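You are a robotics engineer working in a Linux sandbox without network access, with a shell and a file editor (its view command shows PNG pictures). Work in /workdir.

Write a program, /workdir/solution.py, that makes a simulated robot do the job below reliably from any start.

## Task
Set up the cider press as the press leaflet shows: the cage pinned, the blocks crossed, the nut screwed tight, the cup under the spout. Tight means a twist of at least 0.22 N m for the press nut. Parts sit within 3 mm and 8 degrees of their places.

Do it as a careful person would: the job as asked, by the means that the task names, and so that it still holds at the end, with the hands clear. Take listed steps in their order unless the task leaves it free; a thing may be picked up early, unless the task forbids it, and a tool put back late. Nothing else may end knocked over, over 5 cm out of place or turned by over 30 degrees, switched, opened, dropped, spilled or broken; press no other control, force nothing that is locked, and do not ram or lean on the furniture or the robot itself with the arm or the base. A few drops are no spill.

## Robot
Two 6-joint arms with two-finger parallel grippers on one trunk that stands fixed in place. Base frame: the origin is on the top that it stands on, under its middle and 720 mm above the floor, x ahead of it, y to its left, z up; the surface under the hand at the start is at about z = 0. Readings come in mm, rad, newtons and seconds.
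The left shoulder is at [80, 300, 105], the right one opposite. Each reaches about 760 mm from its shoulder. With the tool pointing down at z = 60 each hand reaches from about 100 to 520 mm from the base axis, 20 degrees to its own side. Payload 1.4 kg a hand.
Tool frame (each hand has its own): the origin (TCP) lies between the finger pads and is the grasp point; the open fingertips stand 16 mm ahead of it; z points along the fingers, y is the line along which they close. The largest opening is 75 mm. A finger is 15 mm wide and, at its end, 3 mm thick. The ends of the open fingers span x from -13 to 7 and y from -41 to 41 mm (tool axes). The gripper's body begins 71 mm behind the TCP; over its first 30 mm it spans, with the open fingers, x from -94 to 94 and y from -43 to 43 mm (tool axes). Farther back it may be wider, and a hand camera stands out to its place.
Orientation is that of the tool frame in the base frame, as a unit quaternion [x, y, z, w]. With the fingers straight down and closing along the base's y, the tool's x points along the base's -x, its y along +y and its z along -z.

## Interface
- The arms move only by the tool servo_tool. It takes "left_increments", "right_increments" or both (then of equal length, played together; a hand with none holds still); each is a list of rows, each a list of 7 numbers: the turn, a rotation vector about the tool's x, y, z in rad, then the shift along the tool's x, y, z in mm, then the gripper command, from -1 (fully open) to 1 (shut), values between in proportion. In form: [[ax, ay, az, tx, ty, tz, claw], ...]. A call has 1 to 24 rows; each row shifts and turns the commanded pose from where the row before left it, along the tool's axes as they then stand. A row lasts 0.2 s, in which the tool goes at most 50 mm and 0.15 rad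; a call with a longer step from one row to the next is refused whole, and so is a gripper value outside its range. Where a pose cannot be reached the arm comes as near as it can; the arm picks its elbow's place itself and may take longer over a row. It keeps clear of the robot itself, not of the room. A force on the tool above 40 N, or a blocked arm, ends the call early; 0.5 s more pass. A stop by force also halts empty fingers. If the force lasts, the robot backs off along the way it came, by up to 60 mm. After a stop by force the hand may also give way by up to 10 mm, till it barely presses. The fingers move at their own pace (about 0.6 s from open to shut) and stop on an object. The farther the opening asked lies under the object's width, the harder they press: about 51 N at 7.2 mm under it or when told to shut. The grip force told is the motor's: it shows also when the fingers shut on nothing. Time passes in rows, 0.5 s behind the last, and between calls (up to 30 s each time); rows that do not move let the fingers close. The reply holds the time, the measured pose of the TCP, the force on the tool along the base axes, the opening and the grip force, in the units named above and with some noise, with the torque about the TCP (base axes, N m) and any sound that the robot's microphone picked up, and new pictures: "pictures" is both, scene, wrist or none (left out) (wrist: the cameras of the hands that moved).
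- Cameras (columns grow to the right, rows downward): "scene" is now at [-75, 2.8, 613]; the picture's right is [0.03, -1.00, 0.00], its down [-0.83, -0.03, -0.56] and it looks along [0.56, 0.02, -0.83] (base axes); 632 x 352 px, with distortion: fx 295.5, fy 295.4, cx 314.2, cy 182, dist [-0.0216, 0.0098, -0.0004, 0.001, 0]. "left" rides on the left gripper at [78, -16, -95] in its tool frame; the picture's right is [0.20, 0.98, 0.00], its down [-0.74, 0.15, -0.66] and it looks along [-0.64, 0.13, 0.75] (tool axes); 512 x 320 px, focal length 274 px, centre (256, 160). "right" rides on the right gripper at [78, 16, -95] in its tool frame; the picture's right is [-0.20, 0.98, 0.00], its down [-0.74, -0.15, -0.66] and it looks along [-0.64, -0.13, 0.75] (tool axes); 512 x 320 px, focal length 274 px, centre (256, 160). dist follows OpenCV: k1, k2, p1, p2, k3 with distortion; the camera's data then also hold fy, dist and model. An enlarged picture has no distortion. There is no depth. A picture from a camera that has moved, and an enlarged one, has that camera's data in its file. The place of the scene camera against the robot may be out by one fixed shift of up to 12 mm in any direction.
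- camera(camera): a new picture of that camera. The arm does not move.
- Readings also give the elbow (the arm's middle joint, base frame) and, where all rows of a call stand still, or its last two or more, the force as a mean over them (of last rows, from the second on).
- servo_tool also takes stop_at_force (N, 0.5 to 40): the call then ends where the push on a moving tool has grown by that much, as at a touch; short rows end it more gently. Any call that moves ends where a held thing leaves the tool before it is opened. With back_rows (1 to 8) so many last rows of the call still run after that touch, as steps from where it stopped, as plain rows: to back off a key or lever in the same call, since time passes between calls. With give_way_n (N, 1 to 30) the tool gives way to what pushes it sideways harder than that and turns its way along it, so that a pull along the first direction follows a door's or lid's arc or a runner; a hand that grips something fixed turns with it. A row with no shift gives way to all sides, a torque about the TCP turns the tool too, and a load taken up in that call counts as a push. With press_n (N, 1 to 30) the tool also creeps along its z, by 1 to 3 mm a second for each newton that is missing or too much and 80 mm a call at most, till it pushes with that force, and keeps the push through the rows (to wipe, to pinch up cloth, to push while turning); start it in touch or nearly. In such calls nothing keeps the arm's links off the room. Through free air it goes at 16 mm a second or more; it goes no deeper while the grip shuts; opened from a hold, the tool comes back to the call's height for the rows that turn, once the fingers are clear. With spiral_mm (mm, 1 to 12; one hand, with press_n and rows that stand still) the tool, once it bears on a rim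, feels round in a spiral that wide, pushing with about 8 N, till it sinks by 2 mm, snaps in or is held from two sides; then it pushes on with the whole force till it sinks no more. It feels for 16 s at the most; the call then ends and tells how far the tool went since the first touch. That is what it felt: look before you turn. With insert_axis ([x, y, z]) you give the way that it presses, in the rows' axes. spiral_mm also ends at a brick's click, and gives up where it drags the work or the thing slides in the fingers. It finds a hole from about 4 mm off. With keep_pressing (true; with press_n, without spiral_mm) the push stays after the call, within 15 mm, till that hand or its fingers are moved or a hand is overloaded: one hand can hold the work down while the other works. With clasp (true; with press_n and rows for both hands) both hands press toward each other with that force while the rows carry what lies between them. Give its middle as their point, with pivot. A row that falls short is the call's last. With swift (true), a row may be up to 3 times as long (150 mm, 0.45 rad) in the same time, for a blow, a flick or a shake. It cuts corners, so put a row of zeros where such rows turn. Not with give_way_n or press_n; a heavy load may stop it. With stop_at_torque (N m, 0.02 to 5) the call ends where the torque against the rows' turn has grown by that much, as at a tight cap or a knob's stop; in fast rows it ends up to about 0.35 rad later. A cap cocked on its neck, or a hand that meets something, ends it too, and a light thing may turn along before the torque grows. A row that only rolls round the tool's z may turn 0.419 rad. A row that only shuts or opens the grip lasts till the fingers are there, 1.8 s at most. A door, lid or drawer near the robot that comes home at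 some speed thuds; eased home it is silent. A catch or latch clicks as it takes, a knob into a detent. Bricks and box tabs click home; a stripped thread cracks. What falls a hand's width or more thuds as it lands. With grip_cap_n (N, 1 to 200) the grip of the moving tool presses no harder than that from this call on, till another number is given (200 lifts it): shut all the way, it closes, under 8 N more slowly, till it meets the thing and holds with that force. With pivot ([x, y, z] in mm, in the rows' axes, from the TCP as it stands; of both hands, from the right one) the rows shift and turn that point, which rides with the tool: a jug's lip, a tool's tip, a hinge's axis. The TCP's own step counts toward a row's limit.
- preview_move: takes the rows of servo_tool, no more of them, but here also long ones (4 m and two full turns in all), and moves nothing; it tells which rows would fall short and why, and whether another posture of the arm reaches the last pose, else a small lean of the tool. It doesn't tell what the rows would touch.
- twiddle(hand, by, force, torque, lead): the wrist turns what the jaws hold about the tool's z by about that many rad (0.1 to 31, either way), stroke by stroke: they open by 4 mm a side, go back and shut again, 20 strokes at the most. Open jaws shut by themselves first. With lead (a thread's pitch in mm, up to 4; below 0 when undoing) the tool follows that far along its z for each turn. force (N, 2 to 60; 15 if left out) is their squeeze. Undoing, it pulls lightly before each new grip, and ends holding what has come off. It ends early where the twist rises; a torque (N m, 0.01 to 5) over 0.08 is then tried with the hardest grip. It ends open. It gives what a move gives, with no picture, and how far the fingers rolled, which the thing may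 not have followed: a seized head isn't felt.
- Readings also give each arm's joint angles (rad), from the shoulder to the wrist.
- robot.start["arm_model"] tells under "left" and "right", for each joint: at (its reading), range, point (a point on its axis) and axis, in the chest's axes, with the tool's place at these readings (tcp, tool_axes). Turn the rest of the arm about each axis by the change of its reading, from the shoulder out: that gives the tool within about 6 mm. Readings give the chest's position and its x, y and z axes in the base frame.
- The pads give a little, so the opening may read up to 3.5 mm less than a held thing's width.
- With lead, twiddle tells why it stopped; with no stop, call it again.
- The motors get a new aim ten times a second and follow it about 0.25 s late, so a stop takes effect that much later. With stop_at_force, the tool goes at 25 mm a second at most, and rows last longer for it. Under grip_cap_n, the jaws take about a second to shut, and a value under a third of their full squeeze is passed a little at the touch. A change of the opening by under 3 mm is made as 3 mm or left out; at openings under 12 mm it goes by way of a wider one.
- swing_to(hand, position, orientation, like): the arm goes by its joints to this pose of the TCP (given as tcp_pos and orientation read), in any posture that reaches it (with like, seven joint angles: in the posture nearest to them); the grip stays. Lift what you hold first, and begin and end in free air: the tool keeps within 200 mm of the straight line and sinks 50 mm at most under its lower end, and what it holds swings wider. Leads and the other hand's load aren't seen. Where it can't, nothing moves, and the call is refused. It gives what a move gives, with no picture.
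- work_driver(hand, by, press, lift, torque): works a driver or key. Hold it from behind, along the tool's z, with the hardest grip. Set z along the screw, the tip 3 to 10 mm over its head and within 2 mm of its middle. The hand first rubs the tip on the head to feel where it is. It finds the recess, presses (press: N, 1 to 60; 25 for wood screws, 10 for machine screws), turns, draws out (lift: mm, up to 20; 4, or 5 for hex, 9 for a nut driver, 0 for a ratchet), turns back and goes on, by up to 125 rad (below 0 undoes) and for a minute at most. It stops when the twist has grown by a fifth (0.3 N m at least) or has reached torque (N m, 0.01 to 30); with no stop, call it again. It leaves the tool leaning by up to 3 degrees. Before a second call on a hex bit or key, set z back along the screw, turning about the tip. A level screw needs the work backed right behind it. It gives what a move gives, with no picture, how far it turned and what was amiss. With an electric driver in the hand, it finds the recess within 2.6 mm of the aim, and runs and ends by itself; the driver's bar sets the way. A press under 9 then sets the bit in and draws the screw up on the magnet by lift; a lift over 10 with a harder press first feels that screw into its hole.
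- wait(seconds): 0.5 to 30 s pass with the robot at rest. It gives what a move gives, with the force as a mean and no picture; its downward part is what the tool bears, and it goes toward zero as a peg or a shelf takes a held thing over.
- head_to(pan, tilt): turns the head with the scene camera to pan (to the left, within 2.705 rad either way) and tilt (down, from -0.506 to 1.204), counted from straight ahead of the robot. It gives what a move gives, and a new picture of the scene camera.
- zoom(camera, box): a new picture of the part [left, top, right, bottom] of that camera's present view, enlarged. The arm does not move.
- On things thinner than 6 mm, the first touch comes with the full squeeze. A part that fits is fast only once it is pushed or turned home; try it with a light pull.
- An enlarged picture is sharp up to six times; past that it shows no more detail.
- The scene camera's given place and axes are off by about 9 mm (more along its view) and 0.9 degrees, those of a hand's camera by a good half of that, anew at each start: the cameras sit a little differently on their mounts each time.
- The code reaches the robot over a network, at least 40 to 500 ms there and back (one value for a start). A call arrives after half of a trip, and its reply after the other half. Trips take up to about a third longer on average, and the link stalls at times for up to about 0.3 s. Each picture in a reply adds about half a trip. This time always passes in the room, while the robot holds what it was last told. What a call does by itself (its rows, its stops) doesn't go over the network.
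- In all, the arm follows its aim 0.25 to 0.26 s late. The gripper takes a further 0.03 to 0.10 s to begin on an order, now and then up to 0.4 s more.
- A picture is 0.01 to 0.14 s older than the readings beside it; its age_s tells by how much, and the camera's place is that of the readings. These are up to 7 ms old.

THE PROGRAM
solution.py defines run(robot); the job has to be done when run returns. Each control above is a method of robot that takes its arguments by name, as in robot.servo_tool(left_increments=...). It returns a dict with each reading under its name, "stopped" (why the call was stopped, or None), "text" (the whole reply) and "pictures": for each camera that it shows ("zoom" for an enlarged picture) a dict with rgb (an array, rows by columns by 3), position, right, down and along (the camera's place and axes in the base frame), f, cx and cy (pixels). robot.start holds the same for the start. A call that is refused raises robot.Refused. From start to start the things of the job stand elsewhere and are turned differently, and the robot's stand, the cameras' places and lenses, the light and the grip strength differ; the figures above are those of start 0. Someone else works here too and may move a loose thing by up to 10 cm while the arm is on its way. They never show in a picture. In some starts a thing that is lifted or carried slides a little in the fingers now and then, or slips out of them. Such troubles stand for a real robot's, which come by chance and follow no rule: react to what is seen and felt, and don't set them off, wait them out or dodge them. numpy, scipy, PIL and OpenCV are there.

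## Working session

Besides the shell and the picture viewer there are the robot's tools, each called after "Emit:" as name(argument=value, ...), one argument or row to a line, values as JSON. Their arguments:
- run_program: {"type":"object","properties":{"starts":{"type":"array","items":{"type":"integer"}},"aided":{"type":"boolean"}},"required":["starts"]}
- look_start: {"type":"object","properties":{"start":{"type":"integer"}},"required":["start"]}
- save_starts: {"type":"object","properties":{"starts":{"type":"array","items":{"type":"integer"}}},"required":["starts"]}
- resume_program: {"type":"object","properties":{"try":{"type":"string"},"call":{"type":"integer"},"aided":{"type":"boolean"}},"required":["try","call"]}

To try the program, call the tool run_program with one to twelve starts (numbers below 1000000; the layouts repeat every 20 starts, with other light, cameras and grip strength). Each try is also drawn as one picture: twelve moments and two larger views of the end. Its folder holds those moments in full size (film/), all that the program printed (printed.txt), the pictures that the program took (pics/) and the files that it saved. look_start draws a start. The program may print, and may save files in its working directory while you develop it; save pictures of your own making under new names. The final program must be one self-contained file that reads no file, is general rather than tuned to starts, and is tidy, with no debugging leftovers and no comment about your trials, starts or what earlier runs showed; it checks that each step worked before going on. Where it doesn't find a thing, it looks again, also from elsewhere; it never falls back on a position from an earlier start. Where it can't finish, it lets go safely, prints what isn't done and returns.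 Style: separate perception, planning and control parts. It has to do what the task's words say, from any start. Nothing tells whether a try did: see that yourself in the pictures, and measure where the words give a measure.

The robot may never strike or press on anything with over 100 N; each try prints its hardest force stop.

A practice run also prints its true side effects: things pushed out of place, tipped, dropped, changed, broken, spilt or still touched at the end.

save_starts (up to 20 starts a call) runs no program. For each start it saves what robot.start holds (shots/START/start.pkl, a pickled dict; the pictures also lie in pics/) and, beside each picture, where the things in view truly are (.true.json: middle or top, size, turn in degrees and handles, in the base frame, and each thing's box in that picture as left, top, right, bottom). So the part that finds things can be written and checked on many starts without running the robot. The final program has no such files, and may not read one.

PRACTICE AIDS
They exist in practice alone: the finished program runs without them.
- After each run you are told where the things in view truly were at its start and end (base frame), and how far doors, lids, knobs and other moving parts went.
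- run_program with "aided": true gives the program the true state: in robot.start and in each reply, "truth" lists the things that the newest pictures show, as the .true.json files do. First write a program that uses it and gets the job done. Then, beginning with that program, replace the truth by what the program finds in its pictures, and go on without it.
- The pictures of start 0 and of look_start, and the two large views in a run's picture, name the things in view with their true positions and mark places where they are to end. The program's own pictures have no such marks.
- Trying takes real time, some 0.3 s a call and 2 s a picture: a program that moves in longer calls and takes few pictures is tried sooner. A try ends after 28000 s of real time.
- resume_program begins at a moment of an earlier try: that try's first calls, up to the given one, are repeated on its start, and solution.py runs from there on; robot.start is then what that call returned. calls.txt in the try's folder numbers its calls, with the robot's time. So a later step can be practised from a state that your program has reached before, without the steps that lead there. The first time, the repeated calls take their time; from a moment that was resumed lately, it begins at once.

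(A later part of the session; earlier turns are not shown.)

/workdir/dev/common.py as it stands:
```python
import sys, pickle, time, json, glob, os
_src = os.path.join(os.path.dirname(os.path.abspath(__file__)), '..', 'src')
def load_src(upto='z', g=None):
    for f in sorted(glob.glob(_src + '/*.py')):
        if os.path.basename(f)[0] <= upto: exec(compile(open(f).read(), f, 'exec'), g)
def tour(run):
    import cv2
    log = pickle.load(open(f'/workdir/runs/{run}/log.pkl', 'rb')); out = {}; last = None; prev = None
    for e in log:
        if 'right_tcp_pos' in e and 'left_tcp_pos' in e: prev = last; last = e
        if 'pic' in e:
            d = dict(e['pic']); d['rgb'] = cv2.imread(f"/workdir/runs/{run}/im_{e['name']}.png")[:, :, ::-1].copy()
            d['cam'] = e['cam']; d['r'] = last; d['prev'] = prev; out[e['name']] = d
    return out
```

Emit:
run_program(
  starts=[40,42,43,48,52,54],
  aided=true,
)

```text
start 40: the program ran to its end; ended at 1006 s after 723 calls; force stops 0; side effects: none; picture: runs/012_start40/film.png
truly, at the start (base frame, mm): low-eyed cage half middle [358.0, 504.0, 49.0], turned -34.0 degrees; high-eyed cage half middle [301.0, 314.0, 53.0], turned -89.0 degrees; locking pin middle [188.0, 216.0, 45.0], turned -89.0 degrees; half-moon lid middle [153.0, -481.0, 26.0], turned 26.0 degrees; locking pin middle [243.0, 217.0, 45.0], turned -89.0 degrees; half-moon lid middle [327.0, -427.0, 26.0], turned -88.0 degrees; pressing block middle [409.0, -103.0, 11.0], turned 102.0 degrees; pressing block middle [223.0, -289.0, 21.0], turned -88.0 degrees; pressing block middle [275.0, -288.0, 21.0], turned -88.0 degrees; pressing block middle [327.0, -286.0, 21.0], turned -88.0 degrees; thrust plate middle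 [396.0, -284.0, 23.0], turned 2.0 degrees; thrust washer middle [133.0, 113.0, 5.0], turned 117.0 degrees; tasting cup middle [504.0, 74.0, 19.0], turned -32.0 degrees; press nut middle [482.0, -119.0, 13.0], turned -110.0 degrees; cage board middle [281.0, 328.0, 22.0], turned -89.0 degrees; press leaflet middle [545.0, -390.0, 133.0], turned -90.0 degrees
truly, at the end (base frame, mm): low-eyed cage half middle [241.0, -71.0, 93.0], turned -90.0 degrees; high-eyed cage half middle [241.0, -137.0, 93.0], turned -90.0 degrees; locking pin middle [327.0, -105.0, 120.0], turned -149.0 degrees; half-moon lid middle [274.0, -106.0, 123.0], turned -90.0 degrees; locking pin middle [155.0, -103.0, 120.0], turned -163.0 degrees; half-moon lid middle [211.0, -106.0, 123.0], turned 90.0 degrees; pressing block middle [274.0, -107.0, 153.0], turned 91.0 degrees; pressing block middle [243.0, -72.0, 131.0], turned -180.0 degrees; pressing block middle [242.0, -136.0, 131.0], turned 180.0 degrees; pressing block middle [210.0, -105.0, 153.0], turned -90.0 degrees; thrust plate middle [243.0, -106.0, 170.0], turned -90.0 degrees; thrust washer middle [243.0, -105.0, 181.0], turned 42.0 degrees; tasting cup middle [102.0, -105.0, 19.0], turned -22.0 degrees; press nut middle [242.0, -105.0, 199.0], turned 178.0 degrees; press leaflet middle [545.0, -390.0, 133.0], turned -90.0 degrees; cider press middle [230.0, -105.0, 104.0], turned -90.0 degrees
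The press is set up.

start 42: the program ran to its end; ended at 1190 s after 839 calls; force stops 0; side effects: none; picture: runs/012_start42/film.png
truly, at the start (base frame, mm): low-eyed cage half middle [408.0, 371.0, 53.0], turned 91.0 degrees; high-eyed cage half middle [367.0, 253.0, 53.0], turned -85.0 degrees; locking pin middle [260.0, 148.0, 45.0], turned -85.0 degrees; half-moon lid middle [249.0, -528.0, 26.0], turned -153.0 degrees; locking pin middle [315.0, 152.0, 45.0], turned -85.0 degrees; half-moon lid middle [386.0, -469.0, 26.0], turned -88.0 degrees; pressing block middle [230.0, -334.0, 21.0], turned -88.0 degrees; pressing block middle [463.0, -170.0, 11.0], turned 80.0 degrees; pressing block middle [334.0, -330.0, 21.0], turned -88.0 degrees; pressing block middle [386.0, -328.0, 21.0], turned -88.0 degrees; thrust plate middle [569.0, -169.0, 6.0], turned -74.0 degrees; thrust washer middle [254.0, 371.0, 15.0], turned -173.0 degrees; tasting cup middle [530.0, 14.0, 19.0], turned -16.0 degrees; press nut middle [465.0, -460.0, 23.0], turned -88.0 degrees; cage board middle [346.0, 265.0, 22.0], turned -85.0 degrees; block board middle [348.0, -415.0, 9.0], turned -88.0 degrees
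truly, at the end (base frame, mm): low-eyed cage half middle [291.0, -122.0, 93.0], turned -90.0 degrees; high-eyed cage half middle [291.0, -188.0, 93.0], turned -89.0 degrees; locking pin middle [377.0, -155.0, 120.0], turned -130.0 degrees; half-moon lid middle [324.0, -155.0, 123.0], turned -90.0 degrees; locking pin middle [204.0, -155.0, 120.0], turned -102.0 degrees; half-moon lid middle [259.0, -156.0, 123.0], turned 90.0 degrees; pressing block middle [291.0, -188.0, 131.0], turned -1.0 degrees; pressing block middle [291.0, -125.0, 131.0], turned -1.0 degrees; pressing block middle [323.0, -154.0, 153.0], turned -89.0 degrees; pressing block middle [260.0, -156.0, 153.0], turned 91.0 degrees; thrust plate middle [291.0, -156.0, 170.0], turned -89.0 degrees; thrust washer middle [291.0, -155.0, 181.0], turned 49.0 degrees; tasting cup middle [154.0, -155.0, 19.0], turned -5.0 degrees; press nut middle [292.0, -155.0, 199.0], turned -16.0 degrees; cider press middle [280.0, -155.0, 104.0], turned -90.0 degrees; cage board middle [346.0, 265.0, 22.0], turned -85.0 degrees
Trouble: the high-eyed half is not where it was.
Trouble: the high-eyed half slipped out of the fingers.
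Trouble: the lid slipped out of the fingers.
The press is set up.

start 43: the program ran to its end; ended at 205 s after 186 calls; force stops 0; side effects: none; picture: runs/012_start43/film.png
truly, at the start (base frame, mm): low-eyed cage half middle [275.0, 393.0, 53.0], turned -69.0 degrees; high-eyed cage half middle [365.0, 257.0, 53.0], turned -90.0 degrees; locking pin middle [250.0, 160.0, 45.0], turned -90.0 degrees; half-moon lid middle [283.0, -475.0, 26.0], turned -90.0 degrees; locking pin middle [305.0, 160.0, 45.0], turned -90.0 degrees; half-moon lid middle [378.0, -476.0, 26.0], turned -90.0 degrees; pressing block middle [227.0, -334.0, 21.0], turned -90.0 degrees; pressing block middle [441.0, -415.0, 21.0], turned -83.0 degrees; pressing block middle [331.0, -335.0, 21.0], turned -90.0 degrees; pressing block middle [383.0, -335.0, 21.0], turned -90.0 degrees; thrust plate middle [462.0, -167.0, 6.0], turned -90.0 degrees; thrust washer middle [259.0, -6.0, 5.0], turned -48.0 degrees; tasting cup middle [513.0, 109.0, 19.0], turned 5.0 degrees; press nut middle [170.0, -445.0, 13.0], turned -126.0 degrees; cage board middle [345.0, 270.0, 22.0], turned -90.0 degrees; block board middle [342.0, -420.0, 9.0], turned -90.0 degrees
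truly, at the end (base frame, mm): low-eyed cage half middle [274.0, 510.0, 42.0], turned 86.0 degrees; high-eyed cage half middle [365.0, 257.0, 53.0], turned -90.0 degrees; locking pin middle [250.0, 160.0, 45.0], turned -90.0 degrees; half-moon lid middle [283.0, -475.0, 26.0], turned -90.0 degrees; locking pin middle [305.0, 160.0, 45.0], turned -90.0 degrees; half-moon lid middle [378.0, -476.0, 26.0], turned -90.0 degrees; pressing block middle [227.0, -334.0, 21.0], turned -90.0 degrees; pressing block middle [441.0, -415.0, 21.0], turned -83.0 degrees; pressing block middle [331.0, -335.0, 21.0], turned -90.0 degrees; pressing block middle [383.0, -335.0, 21.0], turned -90.0 degrees; thrust plate middle [218.0, 55.0, 6.0], turned -29.0 degrees; thrust washer middle [259.0, -6.0, 5.0], turned -48.0 degrees; tasting cup middle [513.0, 109.0, 19.0], turned 5.0 degrees; press nut middle [170.0, -445.0, 13.0], turned -126.0 degrees; cider press middle [280.0, -155.0, 104.0], turned -90.0 degrees; cage board middle [345.0, 270.0, 22.0], turned -90.0 degrees
Trouble: the low-eyed half slipped out of the fingers.
Trouble: no low-eyed half is found within reach.
Trouble: no low-eyed half is found within reach.
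Trouble: no low-eyed half is found within reach.
Trouble: no low-eyed half is found within reach.
Trouble: no low-eyed half is found within reach.
Trouble: no low-eyed half is found within reach.
Not done: the low-eyed cage half, the high-eyed cage half, the far locking pin, the locking pin by the spout, the far lid, the near lid, the left lower block, the right lower block, the far upper block, the near upper block, the thrust plate, the washer, the press nut, the cup.

start 48: the program ran to its end; ended at 1795 s after 967 calls; force stops 0; side effects: press nut is still touched; picture: runs/012_start48/film.png
truly, at the start (base frame, mm): low-eyed cage half middle [589.0, 38.0, 43.0], turned 130.0 degrees; high-eyed cage half middle [329.0, 260.0, 53.0], turned -89.0 degrees; locking pin middle [215.0, 162.0, 45.0], turned -89.0 degrees; half-moon lid middle [222.0, -512.0, 26.0], turned 85.0 degrees; locking pin middle [270.0, 163.0, 45.0], turned -89.0 degrees; half-moon lid middle [371.0, -487.0, 26.0], turned -90.0 degrees; pressing block middle [271.0, -346.0, 21.0], turned -90.0 degrees; pressing block middle [323.0, -346.0, 21.0], turned -90.0 degrees; pressing block middle [375.0, -346.0, 21.0], turned -90.0 degrees; thrust plate middle [444.0, -346.0, 23.0], turned 0.0 degrees; thrust washer middle [180.0, 272.0, 14.0], turned -155.0 degrees; tasting cup middle [154.0, 112.0, 19.0], turned 125.0 degrees; press nut middle [449.0, -480.0, 23.0], turned -90.0 degrees; cage board middle [308.0, 273.0, 22.0], turned -89.0 degrees; cider press middle [280.0, -155.0, 104.0], turned -90.0 degrees; block board middle [334.0, -431.0, 9.0], turned -90.0 degrees
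truly, at the end (base frame, mm): low-eyed cage half middle [290.0, -120.0, 93.0], turned -90.0 degrees; high-eyed cage half middle [291.0, -188.0, 93.0], turned -90.0 degrees; locking pin middle [377.0, -155.0, 120.0], turned -136.0 degrees; half-moon lid middle [261.0, -157.0, 124.0], turned 89.0 degrees; locking pin middle [204.0, -154.0, 120.0], turned -121.0 degrees; half-moon lid middle [324.0, -154.0, 124.0], turned -90.0 degrees; pressing block middle [260.0, -154.0, 153.0], turned 90.0 degrees; pressing block middle [323.0, -155.0, 153.0], turned -90.0 degrees; pressing block middle [292.0, -188.0, 131.0], turned 0.0 degrees; pressing block middle [293.0, -122.0, 131.0], turned 1.0 degrees; thrust plate middle [293.0, -156.0, 170.0], turned 90.0 degrees; thrust washer middle [293.0, -156.0, 181.0], turned -178.0 degrees; tasting cup middle [154.0, 112.0, 19.0], turned 125.0 degrees; press nut middle [292.0, -155.0, 199.0], turned 10.0 degrees; cider press middle [280.0, -155.0, 104.0], turned -90.0 degrees; block board middle [334.0, -431.0, 9.0], turned -90.0 degrees
Trouble: the near lid does not show in its place.
Trouble: the fingers did not get to the lid.
Trouble: the block slipped out of the fingers.
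Trouble: the washer does not show before the fingers.
Trouble: there is no room for the fingers at the washer.
Trouble: there is no room for the fingers at the washer.
ions)
                    ~~~~~~~~~~~~~~~~~~~~~^^^^^^^^^^^^^^^^^^^^^^^^^^^^^^^^^^^^^^^^^^^
  File "solution.py", line 2836, in call
    try: r = getattr(self.robot, name)(**kw)
             ~~~~~~~~~~~~~~~~~~~~~~~~~^^^^^^
           ~~~~~~~~~~~~^^
    nap()
    ~~~^^
       ~~~~~~~~~~~~~^^^^^^^^^^^^^^^^^^^^
  File "solution.py", line 2882, in boom
    def boom(*a): raise RuntimeError('watchdog')
                  ^^^^^^^^^^^^^^^^^^^^^^^^^^^^^^
RuntimeError: watchdog

start 52: the program ran to its end; ended at 1119 s after 871 calls; force stops 0; side effects: none; picture: runs/012_start52/film.png
truly, at the start (base frame, mm): low-eyed cage half middle [471.0, 433.0, 49.0], turned 5.0 degrees; high-eyed cage half middle [365.0, 257.0, 53.0], turned -90.0 degrees; locking pin middle [250.0, 160.0, 45.0], turned -90.0 degrees; half-moon lid middle [213.0, -477.0, 26.0], turned 76.0 degrees; locking pin middle [305.0, 160.0, 45.0], turned -90.0 degrees; half-moon lid middle [389.0, -465.0, 26.0], turned -91.0 degrees; pressing block middle [209.0, -330.0, 20.0], turned 20.0 degrees; pressing block middle [291.0, -323.0, 21.0], turned -91.0 degrees; pressing block middle [343.0, -324.0, 21.0], turned -91.0 degrees; pressing block middle [395.0, -324.0, 21.0], turned -91.0 degrees; thrust plate middle [506.0, -151.0, 6.0], turned -118.0 degrees; thrust washer middle [229.0, 313.0, 15.0], turned 87.0 degrees; tasting cup middle [181.0, 159.0, 19.0], turned 125.0 degrees; press nut middle [451.0, -485.0, 23.0], turned -91.0 degrees; cage board middle [345.0, 270.0, 22.0], turned -90.0 degrees; block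 board middle [353.0, -409.0, 9.0], turned -91.0 degrees
truly, at the end (base frame, mm): low-eyed cage half middle [292.0, -121.0, 93.0], turned -90.0 degrees; high-eyed cage half middle [292.0, -187.0, 93.0], turned -90.0 degrees; locking pin middle [378.0, -154.0, 120.0], turned -134.0 degrees; half-moon lid middle [325.0, -155.0, 124.0], turned -89.0 degrees; locking pin middle [206.0, -154.0, 120.0], turned -119.0 degrees; half-moon lid middle [261.0, -156.0, 123.0], turned 91.0 degrees; pressing block middle [260.0, -155.0, 153.0], turned 91.0 degrees; pressing block middle [324.0, -156.0, 153.0], turned -90.0 degrees; pressing block middle [291.0, -188.0, 131.0], turned -180.0 degrees; pressing block middle [292.0, -123.0, 131.0], turned 179.0 degrees; thrust plate middle [293.0, -156.0, 170.0], turned -90.0 degrees; thrust washer middle [291.0, -155.0, 181.0], turned 57.0 degrees; tasting cup middle [152.0, -154.0, 19.0], turned 66.0 degrees; press nut middle [292.0, -155.0, 199.0], turned -19.0 degrees; cider press middle [280.0, -155.0, 104.0], turned -90.0 degrees; cage board middle [345.0, 270.0, 22.0], turned -90.0 degrees
Trouble: the high-eyed half slipped out of the fingers.
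Trouble: the lid has slid in the fingers.
The press is set up.

start 54: the program ran to its end; ended at 1425 s after 904 calls; force stops 0; side effects: none; picture: runs/012_start54/film.png
truly, at the start (base frame, mm): low-eyed cage half middle [353.0, 473.0, 47.0], turned -52.0 degrees; high-eyed cage half middle [365.0, 257.0, 53.0], turned -90.0 degrees; locking pin middle [250.0, 160.0, 45.0], turned -90.0 degrees; half-moon lid middle [234.0, -456.0, 26.0], turned -140.0 degrees; locking pin middle [305.0, 160.0, 45.0], turned -90.0 degrees; half-moon lid middle [377.0, -476.0, 26.0], turned -89.0 degrees; pressing block middle [201.0, -342.0, 21.0], turned -18.0 degrees; pressing block middle [275.0, -325.0, 21.0], turned -84.0 degrees; pressing block middle [329.0, -336.0, 21.0], turned -89.0 degrees; pressing block middle [381.0, -335.0, 21.0], turned -89.0 degrees; thrust plate middle [570.0, -149.0, 6.0], turned -25.0 degrees; thrust washer middle [224.0, 314.0, 15.0], turned -152.0 degrees; tasting cup middle [529.0, 73.0, 19.0], turned 142.0 degrees; press nut middle [456.0, -470.0, 23.0], turned -89.0 degrees; cage board middle [345.0, 270.0, 22.0], turned -90.0 degrees; block board middle [340.0, -421.0, 9.0], turned -89.0 degrees
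truly, at the end (base frame, mm): low-eyed cage half middle [291.0, -122.0, 93.0], turned -90.0 degrees; high-eyed cage half middle [290.0, -188.0, 93.0], turned -90.0 degrees; locking pin middle [377.0, -156.0, 120.0], turned -150.0 degrees; half-moon lid middle [324.0, -155.0, 123.0], turned -90.0 degrees; locking pin middle [204.0, -154.0, 120.0], turned -134.0 degrees; half-moon lid middle [259.0, -154.0, 123.0], turned 90.0 degrees; pressing block middle [291.0, -186.0, 131.0], turned 1.0 degrees; pressing block middle [323.0, -155.0, 153.0], turned -89.0 degrees; pressing block middle [260.0, -156.0, 153.0], turned -89.0 degrees; pressing block middle [291.0, -125.0, 131.0], turned 0.0 degrees; thrust plate middle [292.0, -156.0, 170.0], turned -88.0 degrees; thrust washer middle [292.0, -156.0, 181.0], turned -164.0 degrees; tasting cup middle [150.0, -154.0, 19.0], turned 159.0 degrees; press nut middle [292.0, -155.0, 199.0], turned -18.0 degrees; cider press middle [280.0, -155.0, 104.0], turned -90.0 degrees; cage board middle [345.0, 270.0, 22.0], turned -90.0 degrees
Trouble: the lid does not go into its place.
The press is set up.
```

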